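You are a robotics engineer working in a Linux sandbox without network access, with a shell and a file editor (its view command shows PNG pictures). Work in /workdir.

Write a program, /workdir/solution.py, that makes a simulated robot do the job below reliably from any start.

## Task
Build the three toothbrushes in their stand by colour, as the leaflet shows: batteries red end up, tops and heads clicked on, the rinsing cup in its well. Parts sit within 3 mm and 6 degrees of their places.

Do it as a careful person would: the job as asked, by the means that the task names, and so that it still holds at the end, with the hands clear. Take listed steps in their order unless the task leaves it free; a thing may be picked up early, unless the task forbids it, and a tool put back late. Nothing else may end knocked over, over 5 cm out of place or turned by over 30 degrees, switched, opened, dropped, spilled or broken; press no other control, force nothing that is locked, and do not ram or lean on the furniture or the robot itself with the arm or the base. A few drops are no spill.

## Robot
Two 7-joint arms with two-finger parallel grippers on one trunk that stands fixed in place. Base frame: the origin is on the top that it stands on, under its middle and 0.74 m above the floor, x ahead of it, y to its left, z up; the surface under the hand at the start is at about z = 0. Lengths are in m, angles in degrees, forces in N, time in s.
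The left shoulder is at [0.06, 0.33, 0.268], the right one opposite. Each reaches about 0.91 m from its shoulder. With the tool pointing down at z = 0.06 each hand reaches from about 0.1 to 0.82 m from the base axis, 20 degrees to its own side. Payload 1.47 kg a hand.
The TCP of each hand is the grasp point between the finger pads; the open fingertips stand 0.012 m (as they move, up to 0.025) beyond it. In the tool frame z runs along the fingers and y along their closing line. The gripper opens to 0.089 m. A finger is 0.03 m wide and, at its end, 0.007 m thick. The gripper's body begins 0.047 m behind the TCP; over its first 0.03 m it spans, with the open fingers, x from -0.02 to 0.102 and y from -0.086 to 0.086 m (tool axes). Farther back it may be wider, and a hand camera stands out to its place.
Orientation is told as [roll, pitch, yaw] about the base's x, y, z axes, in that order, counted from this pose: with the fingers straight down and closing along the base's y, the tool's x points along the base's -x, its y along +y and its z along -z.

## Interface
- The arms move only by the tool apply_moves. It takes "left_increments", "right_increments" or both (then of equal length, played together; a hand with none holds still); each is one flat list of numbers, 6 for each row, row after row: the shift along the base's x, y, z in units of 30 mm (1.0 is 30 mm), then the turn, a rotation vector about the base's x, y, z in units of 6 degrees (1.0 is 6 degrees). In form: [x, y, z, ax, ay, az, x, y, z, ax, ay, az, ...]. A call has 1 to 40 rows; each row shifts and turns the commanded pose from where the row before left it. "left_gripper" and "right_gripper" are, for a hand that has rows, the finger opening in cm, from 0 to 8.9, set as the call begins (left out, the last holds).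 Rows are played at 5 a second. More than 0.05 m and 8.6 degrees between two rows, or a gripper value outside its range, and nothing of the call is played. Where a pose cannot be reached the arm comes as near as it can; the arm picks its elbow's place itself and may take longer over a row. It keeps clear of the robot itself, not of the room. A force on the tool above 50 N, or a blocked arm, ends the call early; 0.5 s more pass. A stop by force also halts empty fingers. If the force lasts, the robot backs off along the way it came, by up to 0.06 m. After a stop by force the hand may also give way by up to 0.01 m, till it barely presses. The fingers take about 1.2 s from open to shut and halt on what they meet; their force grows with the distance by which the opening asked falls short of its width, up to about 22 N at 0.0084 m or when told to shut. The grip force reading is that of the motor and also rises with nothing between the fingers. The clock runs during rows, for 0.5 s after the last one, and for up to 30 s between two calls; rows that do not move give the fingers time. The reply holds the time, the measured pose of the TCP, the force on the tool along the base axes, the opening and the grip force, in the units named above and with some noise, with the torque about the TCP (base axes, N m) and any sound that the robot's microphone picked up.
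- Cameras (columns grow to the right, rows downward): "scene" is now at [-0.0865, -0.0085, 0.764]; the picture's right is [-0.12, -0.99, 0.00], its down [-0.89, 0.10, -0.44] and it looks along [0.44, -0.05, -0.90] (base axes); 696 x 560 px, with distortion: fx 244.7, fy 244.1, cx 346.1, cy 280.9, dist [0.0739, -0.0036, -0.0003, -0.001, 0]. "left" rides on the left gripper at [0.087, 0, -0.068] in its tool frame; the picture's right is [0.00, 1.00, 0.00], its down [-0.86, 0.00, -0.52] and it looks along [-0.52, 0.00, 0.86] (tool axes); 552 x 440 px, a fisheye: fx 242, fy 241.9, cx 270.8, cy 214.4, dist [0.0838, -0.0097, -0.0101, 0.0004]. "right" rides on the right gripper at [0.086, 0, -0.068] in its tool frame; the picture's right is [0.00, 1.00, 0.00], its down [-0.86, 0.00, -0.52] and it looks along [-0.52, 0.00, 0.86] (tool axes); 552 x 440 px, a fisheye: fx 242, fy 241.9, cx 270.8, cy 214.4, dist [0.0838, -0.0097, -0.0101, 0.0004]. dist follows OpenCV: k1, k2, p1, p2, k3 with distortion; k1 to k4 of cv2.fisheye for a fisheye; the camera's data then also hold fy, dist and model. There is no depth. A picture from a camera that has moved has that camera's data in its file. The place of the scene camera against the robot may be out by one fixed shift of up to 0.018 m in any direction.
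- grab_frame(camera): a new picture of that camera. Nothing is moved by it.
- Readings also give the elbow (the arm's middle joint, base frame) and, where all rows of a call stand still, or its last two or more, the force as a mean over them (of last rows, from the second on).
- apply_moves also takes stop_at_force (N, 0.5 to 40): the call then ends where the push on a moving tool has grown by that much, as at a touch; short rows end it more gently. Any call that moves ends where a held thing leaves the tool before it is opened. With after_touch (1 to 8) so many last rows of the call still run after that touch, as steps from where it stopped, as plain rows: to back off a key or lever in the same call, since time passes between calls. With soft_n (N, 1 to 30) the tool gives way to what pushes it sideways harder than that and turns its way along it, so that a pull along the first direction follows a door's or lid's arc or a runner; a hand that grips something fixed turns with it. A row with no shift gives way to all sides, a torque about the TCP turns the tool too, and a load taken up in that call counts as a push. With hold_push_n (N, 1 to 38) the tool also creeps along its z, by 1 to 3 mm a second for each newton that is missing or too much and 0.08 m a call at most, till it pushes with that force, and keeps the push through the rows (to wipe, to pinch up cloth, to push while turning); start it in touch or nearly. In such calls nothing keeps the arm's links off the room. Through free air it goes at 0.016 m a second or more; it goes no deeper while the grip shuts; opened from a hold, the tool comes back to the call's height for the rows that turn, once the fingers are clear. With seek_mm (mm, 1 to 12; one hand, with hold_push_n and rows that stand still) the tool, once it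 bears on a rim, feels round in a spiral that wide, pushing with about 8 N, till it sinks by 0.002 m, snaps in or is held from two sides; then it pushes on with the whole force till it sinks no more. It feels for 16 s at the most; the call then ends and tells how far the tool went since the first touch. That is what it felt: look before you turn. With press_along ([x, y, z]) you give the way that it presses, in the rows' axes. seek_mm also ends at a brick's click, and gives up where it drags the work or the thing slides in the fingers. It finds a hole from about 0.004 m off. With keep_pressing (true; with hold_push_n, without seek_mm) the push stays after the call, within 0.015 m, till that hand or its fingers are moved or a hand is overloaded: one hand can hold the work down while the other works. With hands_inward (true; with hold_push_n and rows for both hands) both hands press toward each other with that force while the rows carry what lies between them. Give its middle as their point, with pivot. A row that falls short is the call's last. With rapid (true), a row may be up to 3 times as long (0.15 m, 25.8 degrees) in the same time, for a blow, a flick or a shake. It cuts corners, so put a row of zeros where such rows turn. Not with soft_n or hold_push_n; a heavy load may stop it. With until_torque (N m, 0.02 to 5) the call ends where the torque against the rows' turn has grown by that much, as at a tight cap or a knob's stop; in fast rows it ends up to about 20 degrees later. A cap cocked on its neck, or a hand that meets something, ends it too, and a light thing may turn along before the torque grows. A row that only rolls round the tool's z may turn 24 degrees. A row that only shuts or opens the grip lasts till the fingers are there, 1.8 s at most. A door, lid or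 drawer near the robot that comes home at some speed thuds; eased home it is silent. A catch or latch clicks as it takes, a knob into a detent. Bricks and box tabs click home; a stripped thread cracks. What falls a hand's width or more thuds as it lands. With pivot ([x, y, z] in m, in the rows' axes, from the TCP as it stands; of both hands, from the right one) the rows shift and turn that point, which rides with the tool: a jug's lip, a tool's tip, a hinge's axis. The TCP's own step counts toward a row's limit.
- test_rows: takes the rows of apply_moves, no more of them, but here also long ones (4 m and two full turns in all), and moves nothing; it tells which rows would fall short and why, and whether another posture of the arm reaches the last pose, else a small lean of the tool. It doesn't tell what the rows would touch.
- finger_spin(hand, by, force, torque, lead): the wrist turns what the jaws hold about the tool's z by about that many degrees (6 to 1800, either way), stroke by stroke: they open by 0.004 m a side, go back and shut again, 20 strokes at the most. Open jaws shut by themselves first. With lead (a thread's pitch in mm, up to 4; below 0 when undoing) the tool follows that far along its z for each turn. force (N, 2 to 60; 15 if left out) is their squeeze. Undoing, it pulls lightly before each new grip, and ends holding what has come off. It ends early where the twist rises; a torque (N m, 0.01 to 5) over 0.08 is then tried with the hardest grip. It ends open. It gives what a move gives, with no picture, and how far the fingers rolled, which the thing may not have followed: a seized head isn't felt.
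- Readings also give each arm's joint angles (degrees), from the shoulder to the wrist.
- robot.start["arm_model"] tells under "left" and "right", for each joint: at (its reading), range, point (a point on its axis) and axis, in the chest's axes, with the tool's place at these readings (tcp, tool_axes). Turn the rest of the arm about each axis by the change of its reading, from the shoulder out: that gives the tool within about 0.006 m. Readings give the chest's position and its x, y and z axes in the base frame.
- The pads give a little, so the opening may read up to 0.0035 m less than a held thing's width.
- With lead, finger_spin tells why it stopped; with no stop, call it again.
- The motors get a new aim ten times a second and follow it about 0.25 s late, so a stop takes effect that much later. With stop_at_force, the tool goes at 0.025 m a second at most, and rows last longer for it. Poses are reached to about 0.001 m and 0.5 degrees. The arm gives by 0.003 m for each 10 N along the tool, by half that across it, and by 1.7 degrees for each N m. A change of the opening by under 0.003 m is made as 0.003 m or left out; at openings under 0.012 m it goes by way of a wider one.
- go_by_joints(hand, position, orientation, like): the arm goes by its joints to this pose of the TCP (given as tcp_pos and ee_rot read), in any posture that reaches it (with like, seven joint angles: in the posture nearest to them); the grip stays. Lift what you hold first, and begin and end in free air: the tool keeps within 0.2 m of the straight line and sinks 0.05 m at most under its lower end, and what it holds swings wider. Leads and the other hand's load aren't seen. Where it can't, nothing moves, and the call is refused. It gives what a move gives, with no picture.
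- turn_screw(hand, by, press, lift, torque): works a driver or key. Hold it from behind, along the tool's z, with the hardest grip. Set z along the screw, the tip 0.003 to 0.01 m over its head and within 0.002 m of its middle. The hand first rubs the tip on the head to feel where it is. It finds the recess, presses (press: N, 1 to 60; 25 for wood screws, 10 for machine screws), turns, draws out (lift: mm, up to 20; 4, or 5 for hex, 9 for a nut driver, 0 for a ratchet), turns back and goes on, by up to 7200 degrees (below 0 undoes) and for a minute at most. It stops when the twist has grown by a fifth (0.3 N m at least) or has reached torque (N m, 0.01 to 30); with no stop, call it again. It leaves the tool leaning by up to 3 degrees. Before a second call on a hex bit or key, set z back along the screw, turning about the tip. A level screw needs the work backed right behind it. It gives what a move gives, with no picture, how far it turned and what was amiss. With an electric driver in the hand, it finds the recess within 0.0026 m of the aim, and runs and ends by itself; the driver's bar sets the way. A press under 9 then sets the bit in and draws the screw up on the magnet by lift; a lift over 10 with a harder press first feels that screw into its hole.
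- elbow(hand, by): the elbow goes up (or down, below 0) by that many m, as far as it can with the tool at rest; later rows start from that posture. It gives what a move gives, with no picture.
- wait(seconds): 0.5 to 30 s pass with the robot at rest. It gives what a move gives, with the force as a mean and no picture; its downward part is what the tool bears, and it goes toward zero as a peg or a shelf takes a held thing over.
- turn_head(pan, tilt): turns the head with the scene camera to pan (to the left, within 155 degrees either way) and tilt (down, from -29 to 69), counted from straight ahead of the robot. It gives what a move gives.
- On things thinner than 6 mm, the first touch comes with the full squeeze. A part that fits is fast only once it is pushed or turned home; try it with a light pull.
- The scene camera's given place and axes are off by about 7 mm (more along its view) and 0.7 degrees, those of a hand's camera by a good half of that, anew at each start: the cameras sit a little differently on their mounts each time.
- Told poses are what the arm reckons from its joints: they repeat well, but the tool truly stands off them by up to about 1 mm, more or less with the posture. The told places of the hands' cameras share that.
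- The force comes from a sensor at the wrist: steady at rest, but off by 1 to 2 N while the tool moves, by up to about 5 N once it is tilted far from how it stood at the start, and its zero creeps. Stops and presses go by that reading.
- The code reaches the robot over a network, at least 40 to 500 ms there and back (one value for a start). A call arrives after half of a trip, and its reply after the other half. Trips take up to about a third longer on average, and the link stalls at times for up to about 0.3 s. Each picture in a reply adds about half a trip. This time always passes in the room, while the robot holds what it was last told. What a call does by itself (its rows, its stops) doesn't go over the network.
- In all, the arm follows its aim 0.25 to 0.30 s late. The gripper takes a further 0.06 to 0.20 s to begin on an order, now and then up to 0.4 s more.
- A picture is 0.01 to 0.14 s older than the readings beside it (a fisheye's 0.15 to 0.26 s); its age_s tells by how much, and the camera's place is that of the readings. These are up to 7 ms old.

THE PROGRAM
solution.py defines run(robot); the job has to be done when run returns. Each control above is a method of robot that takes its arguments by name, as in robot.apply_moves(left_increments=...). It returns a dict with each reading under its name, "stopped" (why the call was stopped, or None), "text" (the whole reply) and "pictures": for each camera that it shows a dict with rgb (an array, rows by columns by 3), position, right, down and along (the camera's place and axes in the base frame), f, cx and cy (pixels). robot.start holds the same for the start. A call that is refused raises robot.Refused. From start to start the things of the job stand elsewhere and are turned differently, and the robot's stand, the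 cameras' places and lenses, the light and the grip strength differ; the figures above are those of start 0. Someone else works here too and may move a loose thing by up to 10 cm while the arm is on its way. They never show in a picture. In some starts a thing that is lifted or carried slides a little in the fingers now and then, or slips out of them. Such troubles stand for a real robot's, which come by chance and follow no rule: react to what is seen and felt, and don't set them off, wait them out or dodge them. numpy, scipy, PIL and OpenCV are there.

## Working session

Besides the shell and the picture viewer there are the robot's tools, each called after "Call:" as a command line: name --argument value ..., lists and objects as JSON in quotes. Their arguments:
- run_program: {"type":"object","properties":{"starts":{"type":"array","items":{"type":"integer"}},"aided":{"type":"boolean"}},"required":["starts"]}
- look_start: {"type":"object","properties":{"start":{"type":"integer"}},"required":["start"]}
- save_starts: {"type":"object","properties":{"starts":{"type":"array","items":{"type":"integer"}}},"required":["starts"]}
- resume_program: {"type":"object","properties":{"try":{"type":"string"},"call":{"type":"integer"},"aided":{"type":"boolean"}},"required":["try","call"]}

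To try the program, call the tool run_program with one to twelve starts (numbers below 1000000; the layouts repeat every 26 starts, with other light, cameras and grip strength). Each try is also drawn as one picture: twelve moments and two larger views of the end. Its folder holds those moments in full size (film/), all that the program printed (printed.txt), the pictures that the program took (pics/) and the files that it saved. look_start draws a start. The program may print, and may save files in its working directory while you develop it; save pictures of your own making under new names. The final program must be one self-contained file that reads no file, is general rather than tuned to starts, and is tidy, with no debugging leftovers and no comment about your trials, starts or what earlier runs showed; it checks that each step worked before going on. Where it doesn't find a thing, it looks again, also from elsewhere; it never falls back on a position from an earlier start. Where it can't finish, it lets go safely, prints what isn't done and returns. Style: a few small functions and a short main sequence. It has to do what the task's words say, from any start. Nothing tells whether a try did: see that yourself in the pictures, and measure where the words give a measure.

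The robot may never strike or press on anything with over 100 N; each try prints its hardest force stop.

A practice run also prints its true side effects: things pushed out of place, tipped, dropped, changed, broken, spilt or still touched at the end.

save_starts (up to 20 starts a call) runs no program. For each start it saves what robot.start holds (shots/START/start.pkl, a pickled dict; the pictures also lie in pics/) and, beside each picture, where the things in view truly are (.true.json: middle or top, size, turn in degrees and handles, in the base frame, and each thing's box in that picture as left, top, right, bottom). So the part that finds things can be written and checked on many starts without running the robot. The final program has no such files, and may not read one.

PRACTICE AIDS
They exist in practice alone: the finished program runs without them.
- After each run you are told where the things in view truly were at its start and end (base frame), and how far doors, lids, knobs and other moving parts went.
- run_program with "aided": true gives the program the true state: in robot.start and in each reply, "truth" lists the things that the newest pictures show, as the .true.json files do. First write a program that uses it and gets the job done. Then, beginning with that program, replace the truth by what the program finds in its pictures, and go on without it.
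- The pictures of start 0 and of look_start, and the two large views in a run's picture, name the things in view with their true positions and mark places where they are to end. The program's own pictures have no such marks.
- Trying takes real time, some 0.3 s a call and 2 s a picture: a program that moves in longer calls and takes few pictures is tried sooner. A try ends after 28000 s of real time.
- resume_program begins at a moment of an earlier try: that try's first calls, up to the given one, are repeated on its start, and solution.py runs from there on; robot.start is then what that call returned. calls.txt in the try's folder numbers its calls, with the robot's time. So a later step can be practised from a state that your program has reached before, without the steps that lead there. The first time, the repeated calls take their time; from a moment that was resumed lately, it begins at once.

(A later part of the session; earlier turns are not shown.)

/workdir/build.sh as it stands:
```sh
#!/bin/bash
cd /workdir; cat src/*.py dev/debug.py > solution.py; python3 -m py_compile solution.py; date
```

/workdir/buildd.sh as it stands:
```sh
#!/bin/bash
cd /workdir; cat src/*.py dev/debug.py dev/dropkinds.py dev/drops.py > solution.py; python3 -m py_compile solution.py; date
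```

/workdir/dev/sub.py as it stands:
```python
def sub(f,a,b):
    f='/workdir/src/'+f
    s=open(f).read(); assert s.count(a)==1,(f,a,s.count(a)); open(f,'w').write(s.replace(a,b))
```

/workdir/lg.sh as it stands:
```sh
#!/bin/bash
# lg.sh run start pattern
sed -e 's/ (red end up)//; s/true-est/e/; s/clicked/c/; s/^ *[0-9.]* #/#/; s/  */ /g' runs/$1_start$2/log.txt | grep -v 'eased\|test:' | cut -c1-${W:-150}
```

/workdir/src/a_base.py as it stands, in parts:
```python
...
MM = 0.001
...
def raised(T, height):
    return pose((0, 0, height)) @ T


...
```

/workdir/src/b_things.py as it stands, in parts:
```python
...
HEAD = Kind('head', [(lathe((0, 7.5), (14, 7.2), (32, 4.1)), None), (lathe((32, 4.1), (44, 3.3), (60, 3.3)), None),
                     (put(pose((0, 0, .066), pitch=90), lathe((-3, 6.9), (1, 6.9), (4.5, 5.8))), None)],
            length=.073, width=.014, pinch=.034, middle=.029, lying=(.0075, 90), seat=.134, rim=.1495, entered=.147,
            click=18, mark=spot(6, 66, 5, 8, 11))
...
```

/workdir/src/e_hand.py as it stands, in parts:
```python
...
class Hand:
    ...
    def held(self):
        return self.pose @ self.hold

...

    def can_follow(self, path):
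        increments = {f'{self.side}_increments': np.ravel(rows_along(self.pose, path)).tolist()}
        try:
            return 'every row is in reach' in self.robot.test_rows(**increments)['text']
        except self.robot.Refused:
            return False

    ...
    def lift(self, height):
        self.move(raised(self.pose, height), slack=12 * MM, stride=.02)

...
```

```bash
cd /workdir && cat src/g_work.py
```

```text
# ---------------------------------------------------------------- the work

TAPS = [(0, 0), (1.5, 0), (-1.5, 0), (3, 0), (-3, 0), *product((.8, -.8, 2.4, -2.4), (1.6, -1.6))]     # mm, in the hand's axes


def grasp(bench, hand, part, hold):
    """Looks at the part from above its grasp, goes down and grips it."""
    hand.set_opening(wide(part, hold))
    bench.travel(hand, raised(part.pose @ inv(hold), HOVER))
    part.pose = relocate(hand.look(), part)
    hand.move(raised(part.pose @ inv(hold), HOVER))
    if hand.lower(HOVER, force=4):
        raise Setback(f'the fingers met something on their way down to the {part}')
    width, part.handled = np.ptp(between_pads(part, hold)), True
    hand.set_opening(max(width - part.kind.squeeze, 0))
    if abs(hand.opening - width) > 5 * MM:
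        hand.set_opening(wide(part, hold))
        raise Setback(f'the fingers did not close on the {part}')
    hand.load, hand.hold = part, inv(hand.pose) @ part.pose
    hand.hold[1, 3] -= between_pads(part, hand.hold).mean()


def pick_up(bench, hand, part, hold):
    grasp(bench, hand, part, hold)
    part.clicked = False
    hand.lift(HOVER)


def let_go(hand):
    part, hand.load = hand.load, None
    hand.set_opening(wide(part, hand.hold))
    hand.lift(HOVER)


def set_down(bench, hand, target):
    bench.travel(hand, raised(target @ inv(hand.hold), .03))
    hand.lower(.04, force=3)
    DEBUG_foot(hand, 'set')
    hand.load.pose = target
    let_go(hand)
    bench.park()


def carry(bench, part, plan):
    if plan is None:
        raise Setback(f'no hand can get at the {part}')
    hand, hold, target = plan
    pick_up(bench, hand, part, hold)
    set_down(bench, hand, target)


def stand_up(bench, part):
    """Stands a lying part on the table. If no hand can lean over it, it is only laid somewhere better."""
    carry(bench, part, choose(bench, part, righting_grasps(part), standing_places(bench, part), dearest=9)
          or choose(bench, part, shifting_grasps(part), lying_places(bench, part)))


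def lower_into(hand, above):
    """Lowers the held part from the hand's pose above its seat; if it catches, the hand presses and then feels round."""
    kind = hand.load.kind
    hand.line_up(above)
    touched = hand.lower(hand.held[2, 3] - kind.seat + 8 * MM, force=4)
    DEBUG_foot(hand, 'lowered')
    for feeling in ({}, {'seek_mm': 5}):
        if hand.held[2, 3] > kind.entered:
            hand.press(6, **feeling)
            DEBUG_foot(hand, 'sought')
    if hand.held[2, 3] > kind.entered:
        hand.check_load()
    return touched and hand.held[2, 3] < kind.entered + 1.5 * MM


def feel_shaft(hand, above):
    """Sets the held head lightly on the shaft's tip, beside its hole. That tells how high it sits in the fingers."""
    hand.line_up(above @ pose((0, 4.5 * MM, 0)))
    if not hand.lower(.018, force=3):
        raise Setback(f'the {hand.load} does not meet its shaft')
    DEBUG_foot(hand, 'felt')
    hand.hold = inv(hand.pose) @ raised(hand.held, HEAD.rim - hand.held[2, 3])
    hand.lift(.02)


def lower_onto_shaft(hand, above):
    """Lowers the held head at its best guess and then at places around that, till it sinks onto the shaft."""
    for ahead, aside in TAPS:
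        hand.line_up(above @ pose((ahead * MM, aside * MM, 0)))
        touched = hand.lower(.016, force=3)
        DEBUG_foot(hand, 'lowered')
        if hand.held[2, 3] < HEAD.entered:
            return touched
        hand.lift(5 * MM)
    return False


def insert(bench, hand, turn):
    """Puts the held part on its seat, turned by so much against the stand, and clicks it home if it is that kind."""
    part, kind = hand.load, hand.load.kind

    def over_rim(height):
        return raised(bench.seat(part) @ pose(yaw=turn) @ inv(hand.hold), kind.rim - kind.seat + height)

    bench.travel(hand, over_rim(.04))
    if not bench.measure_stand(hand.check_load()):
        raise Setback('the stand is not where it was')
    hand.move(over_rim(.04), still=2)
    unloaded = hand.support
    if kind is HEAD:
        feel_shaft(hand, over_rim(.01))
        view = hand.check_load(slide=0, shift=2 * MM)
        bench.measure_stand(view)
        hand.hold = hand.hold @ pose(yaw=crown_twist(view, hand.held))
        DEBUG_seen('twisted', part, hand.held, 0)
    if not (lower_onto_shaft(hand, over_rim(5 * MM)) if kind is HEAD else lower_into(hand, over_rim(.01))):
        raise Setback(f'the {part} does not go in')
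    for factor in (1, 1.25, 1.5):
        if kind.click and not part.clicked:
            hand.press(factor * kind.click)
            DEBUG_foot(hand, 'pressed')
    hand.ease(unloaded)
    if kind.click and not part.clicked:
        raise Setback(f'the {part} does not click')
    part.pose = bench.seat(part)
    let_go(hand)


def pass_on(bench, part):
    """Stands a part nearer to its seat and turned like it, where a hand can take it in another way."""
    bench.park()
    seat = bench.seat(part)
    places = [(T, 80 * apart(T, seat) ** 2) for T, _ in standing_places(bench, part)]
    carry(bench, part, choose(bench, part, upright_grasps(part), places))


def build_in(bench, part):
    """Takes a standing part to its seat, or on toward it if no hand can go the whole way."""
    turns = range(0, 360, 15) if part.kind.mark is None else [0]
    seats = [(bench.seat(part) @ pose(yaw=turn), 0) for turn in turns]
    plan = choose(bench, part, upright_grasps(part), seats)
    if plan is None:
        bench.make_room(bench.seat(part))
        plan = choose(bench, part, upright_grasps(part), seats)
    if plan is None:
        return pass_on(bench, part)
    hand, hold, target = plan
    pick_up(bench, hand, part, hold)
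    insert(bench, hand, yaw_of(inv(bench.stand) @ target))
    if not bench.shows_seated(hand.look(), part):
        raise Setback(f'the {part} is not seen in its place')
    part.built = True
    bench.park()


def turn_to_front(bench, top):
    """Checks that a built top's button faces the stand's front, and turns it there if it does not."""
    for _ in range(3):
        doubt = bench.face(top)
        target = pose(top.pose[:3, 3], yaw_of(bench.stand))
        if abs(yaw_of(inv(target) @ top.pose)) < 2 + doubt:
            return
        plan = choose(bench, top, upright_grasps(top), [(target, 0)])
        if plan:
            hand, hold, _ = plan
            grasp(bench, hand, top, hold)
            top.pose = pose(hand.held[:3, 3], yaw_of(bench.stand))
            hand.play(top.pose @ inv(hand.hold), still=2)
            let_go(hand)
            bench.park()
    raise Setback(f'the {top} does not face the front')


def put_aside(bench, hand):
    """Sets the held part down on a free place or, if there is no way to one, on whatever is under the hand."""
    part, part.pose = hand.load, hand.held
    for places in (standing_places, lying_places):
        plan = hand.load and choose(bench, part, [(hand.pose, 0)], places(bench, part), hands=[hand])
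        if plan:
            with suppress(Setback):
                set_down(bench, hand, plan[2])
    if hand.load:
        any(hand.lower(.08, force=3) for _ in range(5))
        let_go(hand)


def clear_hands(bench):
    """Lifts the hands out of whatever they were doing, sets down what they hold and parks them."""
    for hand in bench.hands:
        if hand.load and (hand.load.built or hand.load.clicked):
            let_go(hand)
        if hand.pose[2, 3] < .25:
            hand.play(raised(hand.pose, HOVER), stride=.02)
        if hand.load:
            put_aside(bench, hand)
    bench.park()


def place(bench, part):
    """All that it takes to bring a part from where it was found to its place."""
    for _ in range(5):
        if part.built:
            return turn_to_front(bench, part) if part.kind is TOP else None
        if not upright(part.pose):
            stand_up(bench, part)
        else:
            if part.kind.mark is not None and not bench.on_peg(part):
                bench.face(part)
            build_in(bench, part)
    raise Setback(f'the {part} does not get to its place')


def finish(bench, part):
    """Tries to place a part, looking for it anew after each setback, and tells whether that worked."""
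    for _ in range(3):
        try:
            clear_hands(bench)
            if part.lost or part.pose is None:
                bench.search(part)
            place(bench, part)
            return True
        except Setback as setback:
            print(f'{setback}; looking again')
            part.lost = True
    return False


def do_step(bench, parts):
    """Places the parts of one step of the leaflet. One that gives trouble waits till the others are out of its way."""
    for _ in range(3):
        parts = [part for part in parts if not finish(bench, part)]
    if parts:
        raise Setback(f'the {parts[0]} cannot be built in')


def check_result(bench):
    """Looks once more at the heads and the cup, and puts right what is not in its place."""
    for part in bench.parts:
        if part.kind in (HEAD, CUP) and not bench.shows_seated(bench.look_at(bench.seat(part)), part):
            part.lost = True
            do_step(bench, [part])


def run(robot):
    bench = Bench(robot)
    try:
        bench.get_ready()
        for kind in (GRIP, BATTERY, TOP, HEAD, CUP):
            do_step(bench, [part for part in bench.parts if part.kind is kind])
        check_result(bench)
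    except Setback as setback:
        print(f'giving up: {setback}')
        with suppress(Setback):
            clear_hands(bench)
    missing = ', '.join(str(part) for part in bench.parts if part.lost or not part.built)
    print(f'not done: {missing}' if missing else 'the toothbrushes are built and the cup is in its well')
```

```bash
cd /workdir && cat dev/debug.py dev/dropkinds.py dev/drops.py; ls runs | tail -20
```

```text
# ================= development only
import pickle, time
LOG=open('log.txt','w'); TRUTH={}; NOW={'t':0,'n':0,'pic':0}; RECORD=[]
def log(*a): print(f"{NOW['t']:6.1f} #{NOW['n']}",*a,file=LOG,flush=True)
def f1(v,k=1e3): return '('+' '.join(f'{x*k:.1f}' for x in np.ravel(v))+')'
class Spy:
    def __init__(s,r): s._r=r; s.start=r.start; s.Refused=r.Refused
    def __getattr__(s,name):
        def call(**kw):
            NOW['n']+=1; t0=NOW['t']+min(30,time.process_time()-NOW.get('cpu',0))
            try: r=getattr(s._r,name)(**kw)
            except s.Refused as e: log('REFUSED',name,str(e)[:200]); raise
            NOW['t']=r.get('t',t0); NOW['cpu']=time.process_time()
            if name=='go_by_joints':
                h=kw['hand']+'_joint angles'; extra=r['t']-t0-1.13-.0196*abs(np.subtract(r[h],NOW.get(h,s.start[h]))).max()
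                if extra>1.5: log(f'   slow hop {extra:.1f}',NOW.get(h),r[h])
            for h in('left_joint angles','right_joint angles'):
                if h in r: NOW[h]=r[h]
            if r.get('truth'): TRUTH['now']=r['truth']
            if name=='grab_frame': NOW['pic']=NOW['n']
            if name=='go_by_joints' and abs(np.subtract(r[kw['hand']+'_joint angles'],kw['like'])).max()>35: log('   unlike',np.round(kw['like']),np.round(r[kw['hand']+'_joint angles']))
            if name=='test_rows':
                if 'every row is in reach' not in r['text']: log('   test:',r['text'][:170].replace('\n',' '))
            elif name!='grab_frame':
                odd=[l for l in r['text'].split('\n') if not l.startswith(('left_','right_','chest','head','t:','left joints','right joints','truth'))]
                odd=[l for l in odd if 'by as much as was asked' not in l and not l.startswith(('hardest press','stops so far'))]
                if odd: log('   txt:',' | '.join(odd)[:230])
                for h in('left','right'):
                    J=r[h+'_joint angles']
                    if (r[h+'_elbow'][2]<.33 or abs(J[4])>110 or J[5]<10) and (h+'_increments' in kw) and not NOW.get('odd'): log('   posture',h,r[h+'_elbow'],np.round(J)); NOW['odd']=1
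            return r
        return call
NAME={'grip':'brush grip','top':'motor top','head':'brush head','cup':'cup','battery':'battery'}
def true_of(part,T):
    c=put(T,np.array([0,0,part.kind.length/2]))
    L=[t for t in TRUTH.get('now',[]) if NAME[part.kind.name] in t['name'] and (part.kind in(BATTERY,CUP) or part.colour in t['name'])]
    if not L: return '',None
    t=min(L,key=lambda t:norm(c-t['centre'])); e=np.array(t['centre'])-c
    if part.kind is HEAD: e=e+T[:3,0]*.0025
    y=f" dyaw {wrapped(t['yaw']+90-yaw_of(T)):.0f}" if part.kind.mark is not None and upright(T) else ''
    return f"true-est {f1(e)} tilt {t['tilt']}{y}",e
def DEBUG_plan(part,cost,hand,hold,T):
    NOW['odd']=0
    a,b=part.pose@inv(hold),T@inv(hold)
    log(f'PLAN {part} {hand.side} cost {cost:.1f} from {f1(a[:3,3],1e2)} tw {hand.arm.twist(a):.0f} p {pitch_of(a):.0f} to {f1(b[:3,3],1e2)} tw {hand.arm.twist(b):.0f} p {pitch_of(b):.0f}')
def DEBUG_seen(tag,part,T,score,*more):
    log(f'  {tag} {part} {score:.2f}',*[f'{m:.2f}' for m in more],f1(T[:3,3]),true_of(part,T)[0])
    RECORD.append(dict(tag=tag,pic=NOW['pic'],kind=part.kind.name,colour=part.colour,T=T,score=score,truth=TRUTH.get('now')))
def DEBUG_held(hand,tag,view,T,match):
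    s,e=true_of(hand.load,T)
    log(f'  held {match:.2f} o {hand.opening*1e3:.1f} slid {f1((T-hand.held)[:3,3])}',s)
    RECORD.append(dict(tag=tag,pic=NOW['pic'],kind=hand.load.kind.name,colour=hand.load.colour,T=hand.held,hand=hand.pose,hold=hand.hold.copy(),score=match,truth=TRUTH.get('now')))
def DEBUG_stand(bench,T,score):
    log(f'  stand {score:.2f}',f1((T-bench.stand)[:2,3]),f'{wrapped(yaw_of(T)-yaw_of(bench.stand)):.1f}')
    RECORD.append(dict(tag='stand',pic=NOW['pic'],T=T,T0=bench.stand,score=score,truth=TRUTH.get('now')))
def DEBUG_foot(hand,tag):
    log(f'  {tag} foot {f1(hand.held[:3,3])} Fz {hand.support} o {hand.opening*1e3:.1f}')
_run=run; _Bench=Bench; _print=print; BENCH=[]
def Bench(robot): BENCH.append(_Bench(robot)); return BENCH[-1]
def print(*a,**k):
    _print(*a,**k)
    if 'file' not in k: log('PRINT',*a)
def run(robot):
    t=time.process_time()
    try: _run(Spy(robot))
    finally:
        log('cpu',round(time.process_time()-t)); b=BENCH[-1]
        pickle.dump(dict(record=RECORD,mounts={h.side:h.mount for h in b.hands},stand=b.stand),open('record.pkl','wb'))
def DEBUG_fallen(part,T,score):
    if T is not None: log(f'  fallen {part} {score:.2f} taken {part.pose is T}',f1(T[:3,3]),f1(slope_of(T),1),true_of(part,T)[0])
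    if part.pose is not None and part.pose is not T: log(f'  found {part}',f1(part.pose[:3,3]),f1(slope_of(part.pose),1),true_of(part,part.pose)[0])
DROPKINDS=[('head',None),('cup','yellow'),('grip',None),('battery',None),('top',None)]

# ---- injected drops (development only)
DROPS={}
_pick=pick_up
def pick_up(bench,hand,part,hold):
    if not DROPS:
        rng=np.random.default_rng(int(abs(hand.robot.start['left_tcp_pos'][0]*1e4+hand.robot.start['right_tcp_pos'][1]*1e5)))
        for k,c in DROPKINDS:
            DROPS[k,c or COLOURS[rng.integers(3)]]=rng.choice([0,.3,.5,.7,.85])
    _pick(bench,hand,part,hold)
    share=DROPS.pop((part.kind.name,part.colour),None); DROPS[0]=0
    if share is not None:
        if share:
            way=bench.way(hand,hand.pose,raised(pose(bench.seat(part)[:3,3],yaw_of(hand.pose)),.15),boxes_of(hand.opening,hand.load,hand.hold))
            if way: hand.move(way[0]); hand.swing(hand.arm.posture(way[int(share*30)]))
        log('DROP',part,share,f1(hand.held[:3,3]))
        hand.robot.apply_moves(**{f'{hand.side}_increments':[0.]*18,f'{hand.side}_gripper':part.kind.width*100+1.0})
        hand.set_opening(0); hand.set_opening(0)
026_start29
026_start32
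026_start35
026_start42
027_start35
028_start35
029_start35
030_start43
030_start44
030_start46
030_start47
030_start48
030_start50
030_start51
031_start44
031_start46
031_start56
031_start57
031_start59
031_start60
```

View /workdir/start0/pics/000_scene.png

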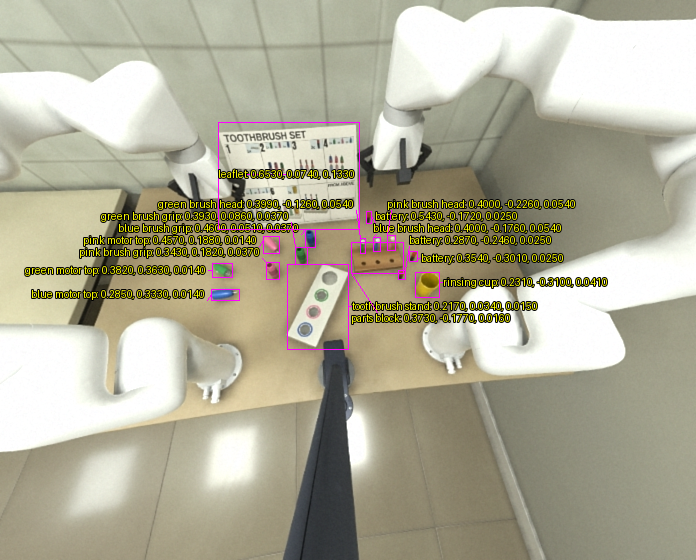

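```bash
cd /workdir && ./build.sh
```

```text
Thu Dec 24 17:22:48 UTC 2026
```

Call:
run_program --starts '[59,57,61,62]' --aided true

```text
start 59: the program ran to its end; ended at 1306 s after 775 calls; force stops 0; side effects: none; picture: runs/032_start59/film.png
truly, at the start (base frame, m): toothbrush stand middle [0.379, -0.165, 0.015], turned -164.0 degrees; rinsing cup middle [0.296, -0.53, 0.041], turned -140.0 degrees; blue brush grip middle [0.173, 0.225, 0.037], turned 125.0 degrees; battery middle [0.334, -0.339, 0.025], turned -34.0 degrees; pink brush grip middle [0.389, 0.078, 0.037], turned -15.0 degrees; battery middle [0.238, -0.44, 0.025], turned -83.0 degrees; green brush grip middle [0.265, 0.286, 0.037], turned 129.0 degrees; battery middle [0.212, -0.207, 0.025], turned 54.0 degrees; blue motor top middle [0.47, 0.2, 0.014], turned -3.0 degrees; blue brush head middle [0.462, -0.42, 0.054], turned -99.0 degrees; pink motor top middle [0.306, -0.021, 0.037], turned -87.0 degrees; pink brush head middle [0.454, -0.47, 0.054], turned -99.0 degrees; green motor top middle [0.319, 0.035, 0.037], turned -76.0 degrees; green brush head middle [0.469, -0.371, 0.054], turned -99.0 degrees; leaflet middle [0.651, -0.159, 0.133], turned -86.0 degrees; parts block middle [0.436, -0.416, 0.016], turned -99.0 degrees
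truly, at the end (base frame, m): toothbrush stand middle [0.379, -0.165, 0.015], turned -164.0 degrees; rinsing cup middle [0.293, -0.193, 0.051], turned -63.0 degrees; blue brush grip middle [0.474, -0.142, 0.047], turned -99.0 degrees; pink brush grip middle [0.417, -0.158, 0.047], turned -44.0 degrees; green brush grip middle [0.359, -0.174, 0.047], turned 131.0 degrees; blue motor top middle [0.474, -0.142, 0.113], turned -164.0 degrees; blue brush head middle [0.474, -0.141, 0.171], turned -164.0 degrees; pink motor top middle [0.417, -0.158, 0.113], turned -165.0 degrees; pink brush head middle [0.416, -0.157, 0.171], turned -164.0 degrees; green motor top middle [0.359, -0.174, 0.113], turned -163.0 degrees; green brush head middle [0.359, -0.173, 0.171], turned -164.0 degrees; parts block middle [0.435, -0.417, 0.016], turned -99.0 degrees
the blue top slipped out of the fingers; looking again
the blue head does not go in; looking again
the toothbrushes are built and the cup is in its well

start 57: the program ran to its end; ended at 1274 s after 636 calls; force stops 0; side effects: none; picture: runs/032_start57/film.png
truly, at the start (base frame, m): toothbrush stand middle [0.229, -0.038, 0.015], turned -16.0 degrees; rinsing cup middle [0.166, -0.3, 0.041], turned 88.0 degrees; blue brush grip middle [0.457, 0.004, 0.037], turned 162.0 degrees; battery middle [0.183, -0.159, 0.025], turned -144.0 degrees; pink brush grip middle [0.237, 0.178, 0.037], turned 49.0 degrees; battery middle [0.288, -0.226, 0.025], turned 99.0 degrees; green brush grip middle [0.318, 0.1, 0.037], turned 51.0 degrees; battery middle [0.453, -0.075, 0.025], turned 23.0 degrees; blue motor top middle [0.286, 0.329, 0.014], turned -83.0 degrees; blue brush head middle [0.427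, -0.258, 0.054], turned -83.0 degrees; pink motor top middle [0.434, 0.171, 0.014], turned 144.0 degrees; pink brush head middle [0.433, -0.307, 0.054], turned -82.0 degrees; green motor top middle [0.508, 0.244, 0.014], turned 97.0 degrees; green brush head middle [0.42, -0.208, 0.054], turned -83.0 degrees; parts block middle [0.4, -0.261, 0.016], turned -83.0 degrees; leaflet middle [0.666, 0.045, 0.133], turned -91.0 degrees
truly, at the end (base frame, m): toothbrush stand middle [0.229, -0.038, 0.015], turned -16.0 degrees; rinsing cup middle [0.317, -0.059, 0.051], turned 87.0 degrees; blue brush grip middle [0.137, -0.007, 0.047], turned -168.0 degrees; pink brush grip middle [0.194, -0.023, 0.047], turned 16.0 degrees; green brush grip middle [0.252, -0.04, 0.047], turned 58.0 degrees; blue motor top middle [0.137, -0.007, 0.113], turned -16.0 degrees; blue brush head middle [0.137, -0.009, 0.171], turned -16.0 degrees; pink motor top middle [0.194, -0.023, 0.113], turned -16.0 degrees; pink brush head middle [0.194, -0.025, 0.171], turned -15.0 degrees; green motor top middle [0.252, -0.04, 0.113], turned -16.0 degrees; green brush head middle [0.252, -0.041, 0.171], turned -16.0 degrees; parts block middle [0.4, -0.261, 0.016], turned -83.0 degrees
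the toothbrushes are built and the cup is in its well

start 61: the program ran to its end; ended at 1279 s after 660 calls; force stops 0; side effects: none; picture: runs/032_start61/film.png
truly, at the start (base frame, m): toothbrush stand middle [0.262, -0.031, 0.015], turned 75.0 degrees; rinsing cup middle [0.272, -0.414, 0.041], turned -2.0 degrees; blue brush grip middle [0.531, 0.315, 0.037], turned -97.0 degrees; battery middle [0.425, -0.067, 0.025], turned 137.0 degrees; pink brush grip middle [0.206, 0.33, 0.037], turned 64.0 degrees; battery middle [0.385, -0.063, 0.025], turned -168.0 degrees; green brush grip middle [0.402, 0.322, 0.037], turned -40.0 degrees; battery middle [0.42, -0.01, 0.025], turned -89.0 degrees; blue motor top middle [0.607, 0.305, 0.014], turned -27.0 degrees; blue brush head middle [0.482, -0.241, 0.054], turned -100.0 degrees; pink motor top middle [0.417, 0.173, 0.014], turned -138.0 degrees; pink brush head middle [0.473, -0.29, 0.054], turned -100.0 degrees; green motor top middle [0.437, 0.265, 0.014], turned 178.0 degrees; green brush head middle [0.491, -0.191, 0.054], turned -100.0 degrees; parts block middle [0.456, -0.236, 0.016], turned -100.0 degrees; leaflet middle [0.671, 0.028, 0.133], turned -92.0 degrees
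truly, at the end (base frame, m): toothbrush stand middle [0.262, -0.031, 0.015], turned 75.0 degrees; rinsing cup middle [0.281, 0.057, 0.051], turned 88.0 degrees; blue brush grip middle [0.232, -0.124, 0.047], turned -154.0 degrees; pink brush grip middle [0.248, -0.066, 0.047], turned 110.0 degrees; green brush grip middle [0.263, -0.009, 0.047], turned -100.0 degrees; blue motor top middle [0.232, -0.124, 0.113], turned 77.0 degrees; blue brush head middle [0.234, -0.124, 0.171], turned 74.0 degrees; pink motor top middle [0.248, -0.066, 0.113], turned 75.0 degrees; pink brush head middle [0.25, -0.066, 0.171], turned 75.0 degrees; green motor top middle [0.263, -0.009, 0.113], turned 74.0 degrees; green brush head middle [0.265, -0.009, 0.171], turned 74.0 degrees; parts block middle [0.455, -0.237, 0.016], turned -101.0 degrees
the toothbrushes are built and the cup is in its well

start 62: the program ran to its end; ended at 1134 s after 628 calls; force stops 0; side effects: none; picture: runs/032_start62/film.png
truly, at the start (base frame, m): toothbrush stand middle [0.328, 0.119, 0.015], turned -89.0 degrees; rinsing cup middle [0.312, -0.304, 0.041], turned -143.0 degrees; blue brush grip middle [0.174, 0.507, 0.037], turned 97.0 degrees; battery middle [0.199, 0.125, 0.025], turned 68.0 degrees; pink brush grip middle [0.485, 0.364, 0.037], turned -173.0 degrees; battery middle [0.132, -0.125, 0.025], turned 109.0 degrees; green brush grip middle [0.452, 0.053, 0.037], turned 136.0 degrees; battery middle [0.486, 0.112, 0.025], turned -110.0 degrees; blue motor top middle [0.311, 0.42, 0.014], turned 32.0 degrees; blue brush head middle [0.469, -0.182, 0.054], turned -104.0 degrees; pink motor top middle [0.428, 0.262, 0.014], turned -43.0 degrees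; pink brush head middle [0.456, -0.231, 0.054], turned -104.0 degrees; green motor top middle [0.408, 0.392, 0.014], turned 109.0 degrees; green brush head middle [0.481, -0.134, 0.054], turned -104.0 degrees; leaflet middle [0.666, 0.08, 0.133], turned -87.0 degrees; parts block middle [0.443, -0.176, 0.016], turned -104.0 degrees
truly, at the end (base frame, m): toothbrush stand middle [0.328, 0.119, 0.015], turned -89.0 degrees; rinsing cup middle [0.334, 0.029, 0.051], turned -129.0 degrees; blue brush grip middle [0.329, 0.216, 0.047], turned 20.0 degrees; pink brush grip middle [0.331, 0.157, 0.047], turned 142.0 degrees; green brush grip middle [0.333, 0.097, 0.047], turned 153.0 degrees; blue motor top middle [0.329, 0.216, 0.113], turned -88.0 degrees; blue brush head middle [0.328, 0.216, 0.171], turned -88.0 degrees; pink motor top middle [0.331, 0.157, 0.113], turned -87.0 degrees; pink brush head middle [0.329, 0.157, 0.171], turned -88.0 degrees; green motor top middle [0.333, 0.097, 0.113], turned -87.0 degrees; green brush head middle [0.331, 0.097, 0.171], turned -88.0 degrees
the toothbrushes are built and the cup is in its well
```

```bash
cd /workdir; for s in 59 57 61 62; do echo == $s; ./lg.sh 032 $s | grep 'twisted\|PRINT\|REFUSED\|fallen\|txt\|cpu'| cut -c1-170; done | head -120
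```

```text
== 59
#249 txt: heard: thud | stopped in row 4 (left hand): the held thing left the tool; the commanded pose is now the measured one
#249 PRINT the blue top slipped out of the fingers; looking again
#279 fallen blue top 0.47 taken False (368.9 287.1 26.2) (-18.9 119.1) e (0.5 -2.6 5.8) tilt 94
#299 fallen blue top 0.89 taken False (367.7 293.4 16.9) (-33.0 94.9) e (1.4 0.7 0.2) tilt 94
#360 txt: heard: snap
#407 txt: heard: snap
#455 txt: heard: snap
#493 twisted blue head 0.00 (469.5 -145.0 169.1) e (1.2 -1.2 0.4) tilt 0 dyaw 0
#547 PRINT the blue head does not go in; looking again
#584 fallen blue head 0.44 taken False (440.2 2.3 -11.9) (0.0 0.0) e (-2.6 2.2 11.4) tilt 0 dyaw 131
#621 twisted blue head 0.00 (470.3 -145.8 169.4) e (1.3 -0.3 -0.9) tilt 1 dyaw 1
#628 txt: heard: snap
#660 twisted pink head 0.00 (412.0 -160.8 169.3) e (0.8 -0.5 0.2) tilt 0 dyaw 0
#667 txt: heard: snap
#702 twisted green head 0.00 (354.7 -178.1 169.7) e (0.9 0.8 -1.2) tilt 0 dyaw -0
#705 txt: heard: snap
#775 PRINT the toothbrushes are built and the cup is in its well
#775 cpu 82
== 57
#305 txt: heard: snap
#375 txt: heard: snap
#442 txt: heard: snap
#485 twisted blue head 0.00 (141.0 -5.4 169.2) e (0.4 -0.1 0.3) tilt 0 dyaw 0
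#488 txt: heard: snap
#522 twisted pink head 0.00 (197.9 -23.9 169.3) e (0.6 0.3 1.2) tilt 0 dyaw 0
#529 txt: heard: snap
#560 twisted green head 0.00 (256.4 -39.5 169.6) e (0.3 -0.2 0.9) tilt 1 dyaw -0
#564 txt: heard: snap
#636 PRINT the toothbrushes are built and the cup is in its well
#636 cpu 72
== 61
#307 txt: heard: snap
#375 txt: heard: snap
#462 txt: heard: snap
#504 twisted blue head 0.00 (231.2 -119.4 169.9) e (-2.6 0.1 0.6) tilt 0 dyaw -0
#511 txt: heard: snap
#546 twisted pink head 0.00 (247.8 -61.5 169.0) e (-1.3 0.2 0.5) tilt 0 dyaw -0
#549 txt: heard: snap
#580 twisted green head 0.00 (263.8 -3.1 169.3) e (-2.2 -0.2 0.2) tilt 1 dyaw 0
#587 txt: heard: snap
#660 PRINT the toothbrushes are built and the cup is in its well
#660 cpu 76
== 62
#287 txt: heard: snap
#369 txt: heard: snap
#436 txt: heard: snap
#476 twisted blue head 0.00 (331.8 212.9 169.9) e (0.7 -0.7 0.6) tilt 0 dyaw 1
#480 txt: heard: snap
#511 twisted pink head 0.00 (331.4 152.6 169.2) e (1.2 -0.7 1.3) tilt 2 dyaw 1
#516 txt: heard: snap
#552 twisted green head 0.00 (332.7 92.7 169.6) e (1.9 -0.5 0.9) tilt 1 dyaw 1
#559 txt: heard: snap
#628 PRINT the toothbrushes are built and the cup is in its well
#628 cpu 69
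```

```bash
cd /workdir && ./lg.sh 032 59 | grep -n 'blue head' | head; ./lg.sh 032 59 | awk '/PLAN blue head/{f=1} f' | head -90
```

```text
99:#473 PLAN blue head right cost 6.6 from (46.2 -42.1 6.2) tw -4 p -0 to (47.3 -14.3 17.8) tw 99 p -0
100:#478 relocated blue head 0.91 (462.7 -421.0 18.0) e (1.7 0.7 -0.5) tilt 0 dyaw -0
106:#493 twisted blue head 0.00 (469.5 -145.0 169.1) e (1.2 -1.2 0.4) tilt 0 dyaw 0
120:#547 PRINT the blue head does not go in; looking again
121:#549 PLAN blue head right cost 0.5 from (47.7 -14.4 27.1) tw 98 p -0 to (44.1 0.1 4.4) tw 101 p -0
123:#584 fallen blue head 0.44 taken False (440.2 2.3 -11.9) (0.0 0.0) e (-2.6 2.2 11.4) tilt 0 dyaw 131
124:#584 found blue head (439.8 2.2 0.0) (0.0 0.0) e (1.8 -0.0 -0.5) tilt 0 dyaw -13
126:#590 seated blue head 0.00 0.00 (473.3 -142.3 134.0) e (-32.6 143.9 -134.5) tilt 0 dyaw 13
127:#599 relocated blue head 0.69 (439.4 2.5 0.0) e (2.2 -0.3 -0.5) tilt 0 dyaw -13
128:#599 faced blue head 0.97 (439.4 2.5 0.0) e (1.8 -0.7 -0.5) tilt 0 dyaw -0
#473 PLAN blue head right cost 6.6 from (46.2 -42.1 6.2) tw -4 p -0 to (47.3 -14.3 17.8) tw 99 p -0
#478 relocated blue head 0.91 (462.7 -421.0 18.0) e (1.7 0.7 -0.5) tilt 0 dyaw -0
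#486 held 0.75 o 13.5 slid (-1.0 0.6 -2.7) e (1.9 -1.7 2.8) tilt 0 dyaw 0
#486 stand 0.91 (0.6 0.0) 0.1
#490 felt foot (469.9 -143.5 147.5) Fz 0.9 o 13.5
#493 held 0.71 o 13.5 slid (0.3 -1.4 -0.0) e (1.2 -1.2 0.4) tilt 0 dyaw -0
#493 stand 0.91 (-0.0 -0.3) 0.0
#493 twisted blue head 0.00 (469.5 -145.0 169.1) e (1.2 -1.2 0.4) tilt 0 dyaw 0
#495 lowered foot (474.4 -142.9 147.5) Fz 1.0 o 12.9
#498 lowered foot (473.5 -141.6 147.8) Fz 1.0 o 12.9
#505 lowered foot (474.5 -144.4 147.6) Fz 1.0 o 12.9
#508 lowered foot (473.3 -140.3 147.8) Fz 1.0 o 12.9
#512 lowered foot (474.7 -145.7 152.1) Fz 0.7 o 12.9
#517 lowered foot (472.4 -142.6 147.7) Fz 1.2 o 12.9
#520 lowered foot (475.3 -141.4 147.6) Fz 1.1 o 12.9
#523 lowered foot (473.0 -143.8 147.7) Fz 0.9 o 12.9
#526 lowered foot (475.7 -143.7 152.2) Fz 0.9 o 12.9
#529 lowered foot (472.1 -140.9 147.8) Fz 1.1 o 12.9
#536 lowered foot (475.2 -140.7 147.9) Fz 1.0 o 12.9
#543 lowered foot (473.9 -146.0 152.2) Fz 0.6 o 12.9
#546 lowered foot (476.4 -144.3 152.4) Fz 0.8 o 12.9
#547 PRINT the blue head does not go in; looking again
#549 PLAN blue head right cost 0.5 from (47.7 -14.4 27.1) tw 98 p -0 to (44.1 0.1 4.4) tw 101 p -0
#552 set foot (439.8 2.5 2.3) Fz 0.9 o 12.9
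#584 fallen blue head 0.44 taken False (440.2 2.3 -11.9) (0.0 0.0) e (-2.6 2.2 11.4) tilt 0 dyaw 131
#584 found blue head (439.8 2.2 0.0) (0.0 0.0) e (1.8 -0.0 -0.5) tilt 0 dyaw -13
#590 stand 0.96 (-0.4 1.6) 0.3
#590 seated blue head 0.00 0.00 (473.3 -142.3 134.0) e (-32.6 143.9 -134.5) tilt 0 dyaw 13
#599 relocated blue head 0.69 (439.4 2.5 0.0) e (2.2 -0.3 -0.5) tilt 0 dyaw -13
#599 faced blue head 0.97 (439.4 2.5 0.0) e (1.8 -0.7 -0.5) tilt 0 dyaw -0
#600 PLAN blue head right cost 0.0 from (43.9 0.3 4.4) tw 102 p -0 to (47.3 -14.2 17.8) tw 99 p -0
#606 relocated blue head 0.88 (440.1 2.4 0.0) e (1.1 -0.6 -0.5) tilt 0 dyaw -0
#614 held 0.63 o 13.5 slid (-2.0 1.1 -1.6) e (1.9 -1.2 2.1) tilt 1 dyaw 0
#614 stand 0.90 (0.6 -0.7) 0.3
#618 felt foot (470.4 -143.7 148.2) Fz 0.4 o 13.5
#621 held 0.51 o 13.2 slid (1.1 -1.6 -0.0) e (1.4 -0.3 -0.9) tilt 1 dyaw 0
#621 stand 0.90 (-0.1 -0.3) 0.0
#621 twisted blue head 0.00 (470.3 -145.8 169.4) e (1.3 -0.3 -0.9) tilt 1 dyaw 1
#627 lowered foot (473.8 -142.9 145.5) Fz 0.9 o 13.2
#628 txt: heard: snap
#628 pressed foot (477.4 -141.0 134.5) Fz 18.3 o 13.2
#637 stand 0.85 (0.2 -0.2) -0.1
#637 seated blue head 0.97 1.00 (474.0 -142.1 133.5) e (0.7 -1.3 1.0) tilt 0 dyaw 0
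#640 PLAN pink head right cost 3.0 from (45.4 -47.0 6.2) tw -11 p -0 to (41.6 -16.0 17.8) tw 100 p -0
#645 relocated pink head 0.82 (455.0 -470.6 18.0) e (1.5 0.3 -0.5) tilt 0 dyaw -0
#653 held 0.84 o 13.5 slid (-1.2 -0.7 -0.7) e (1.6 -1.4 0.7) tilt 1 dyaw -0
#653 stand 0.91 (-0.4 0.3) -0.1
#657 felt foot (412.3 -160.6 150.6) Fz 0.4 o 13.2
#660 held 0.88 o 13.2 slid (0.4 0.0 0.0) e (0.8 -0.5 0.2) tilt 0 dyaw -1
#660 stand 0.90 (-0.1 -0.1) -0.1
#660 twisted pink head 0.00 (412.0 -160.8 169.3) e (0.8 -0.5 0.2) tilt 0 dyaw 0
#666 lowered foot (416.3 -159.0 145.7) Fz 0.4 o 13.2
#667 txt: heard: snap
#667 pressed foot (420.2 -157.4 133.4) Fz 17.6 o 13.2
#676 stand 0.90 (0.1 0.2) 0.2
#676 seated pink head 0.99 1.00 (416.0 -158.1 133.6) e (0.7 -1.3 0.9) tilt 0 dyaw 0
#679 PLAN green head right cost 3.0 from (47.0 -37.2 6.2) tw 3 p -0 to (35.8 -17.6 17.8) tw 102 p -0
#684 relocated green head 0.94 (470.3 -372.4 18.0) e (1.2 0.0 -0.5) tilt 0 dyaw -0
#692 held 0.84 o 13.2 slid (-1.2 -0.7 -0.3) e (0.8 -1.2 0.5) tilt 0 dyaw -0
#692 stand 0.94 (-0.0 -0.1) -0.1
#699 felt foot (354.8 -176.7 148.2) Fz -0.2 o 13.2
#702 held 0.85 o 13.2 slid (0.7 -1.5 -0.0) e (1.0 0.8 -1.2) tilt 0 dyaw -1
#702 stand 0.94 (0.1 0.1) -0.0
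#702 twisted green head 0.00 (354.7 -178.1 169.7) e (0.9 0.8 -1.2) tilt 0 dyaw -0
#704 lowered foot (359.0 -175.2 146.7) Fz 0.9 o 13.2
#705 txt: heard: snap
#705 pressed foot (361.8 -173.2 134.6) Fz 17.9 o 13.2
#712 stand 0.92 (0.4 0.5) -0.1
#712 seated green head 0.97 1.00 (358.6 -173.9 133.5) e (1.0 -1.5 1.0) tilt 0 dyaw 0
#715 PLAN yellow cup right cost 1.3 from (29.7 -52.6 7.4) tw -99 p -20 to (29.2 -19.1 8.4) tw -102 p -20
#720 relocated yellow cup 0.83 (296.1 -530.7 0.0) e (-0.1 0.7 0.0) tilt 0
#730 held 0.66 o 57.1 slid (-0.9 -0.9 0.0) e (0.4 0.7 -0.1) tilt 0
#730 stand 0.84 (-0.8 -0.3) -0.2
#737 lowered foot (293.1 -193.7 10.0) Fz 0.1 o 56.8
#741 stand 0.91 (0.3 0.2) 0.0
#741 seated yellow cup 0.66 0.96 (293.1 -193.7 9.8) e (-0.1 0.7 0.2) tilt 0
#752 stand 0.82 (-0.1 0.3) 0.3
#752 seated blue head 0.66 0.24 (473.5 -141.9 133.6) e (1.2 -1.5 0.9) tilt 0 dyaw 0
#759 stand 0.78 (0.2 -0.3) -0.3
#759 seated pink head 0.61 0.28 (415.6 -158.6 133.4) e (1.1 -0.9 1.1) tilt 0 dyaw 0
#766 stand 0.78 (-0.2 0.3) -0.3
#766 seated green head 0.62 0.23 (358.0 -173.9 133.5) e (1.6 -1.5 1.0) tilt 0 dyaw 1
#775 stand 0.78 (0.0 0.0) -0.0
#775 seated yellow cup 0.68 0.98 (292.7 -192.8 9.1) e (0.3 -0.2 0.9) tilt 0
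#775 PRINT the toothbrushes are built and the cup is in its well
#775 cpu 82
```

```bash
cd /workdir/dev && cat sub.py && python3 - <<'EOF'
from sub import sub
sub('g_work.py', """    hand.hold = inv(hand.pose) @ raised(hand.held, HEAD.rim - hand.held[2, 3])
    hand.lift(.02)""", """    hand.felt_at(HEAD.rim)
    hand.lift(.02)""")
sub('g_work.py', """            return touched
        hand.lift(5 * MM)""", """            return touched
        hand.felt_at(min(hand.held[2, 3], HEAD.rim))
        hand.lift(5 * MM)""")
sub('e_hand.py', """    def can_follow(self, path):""", """    def felt_at(self, height):
        \"\"\"Takes in that the held part's foot is at this height.\"\"\"
        self.hold = inv(self.pose) @ raised(self.held, height - self.held[2, 3])

    def can_follow(self, path):""")
EOF
cd .. && ./buildd.sh
```

```text
def sub(f,a,b):
    f='/workdir/src/'+f
    s=open(f).read(); assert s.count(a)==1,(f,a,s.count(a)); open(f,'w').write(s.replace(a,b))
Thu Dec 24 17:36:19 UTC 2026
```

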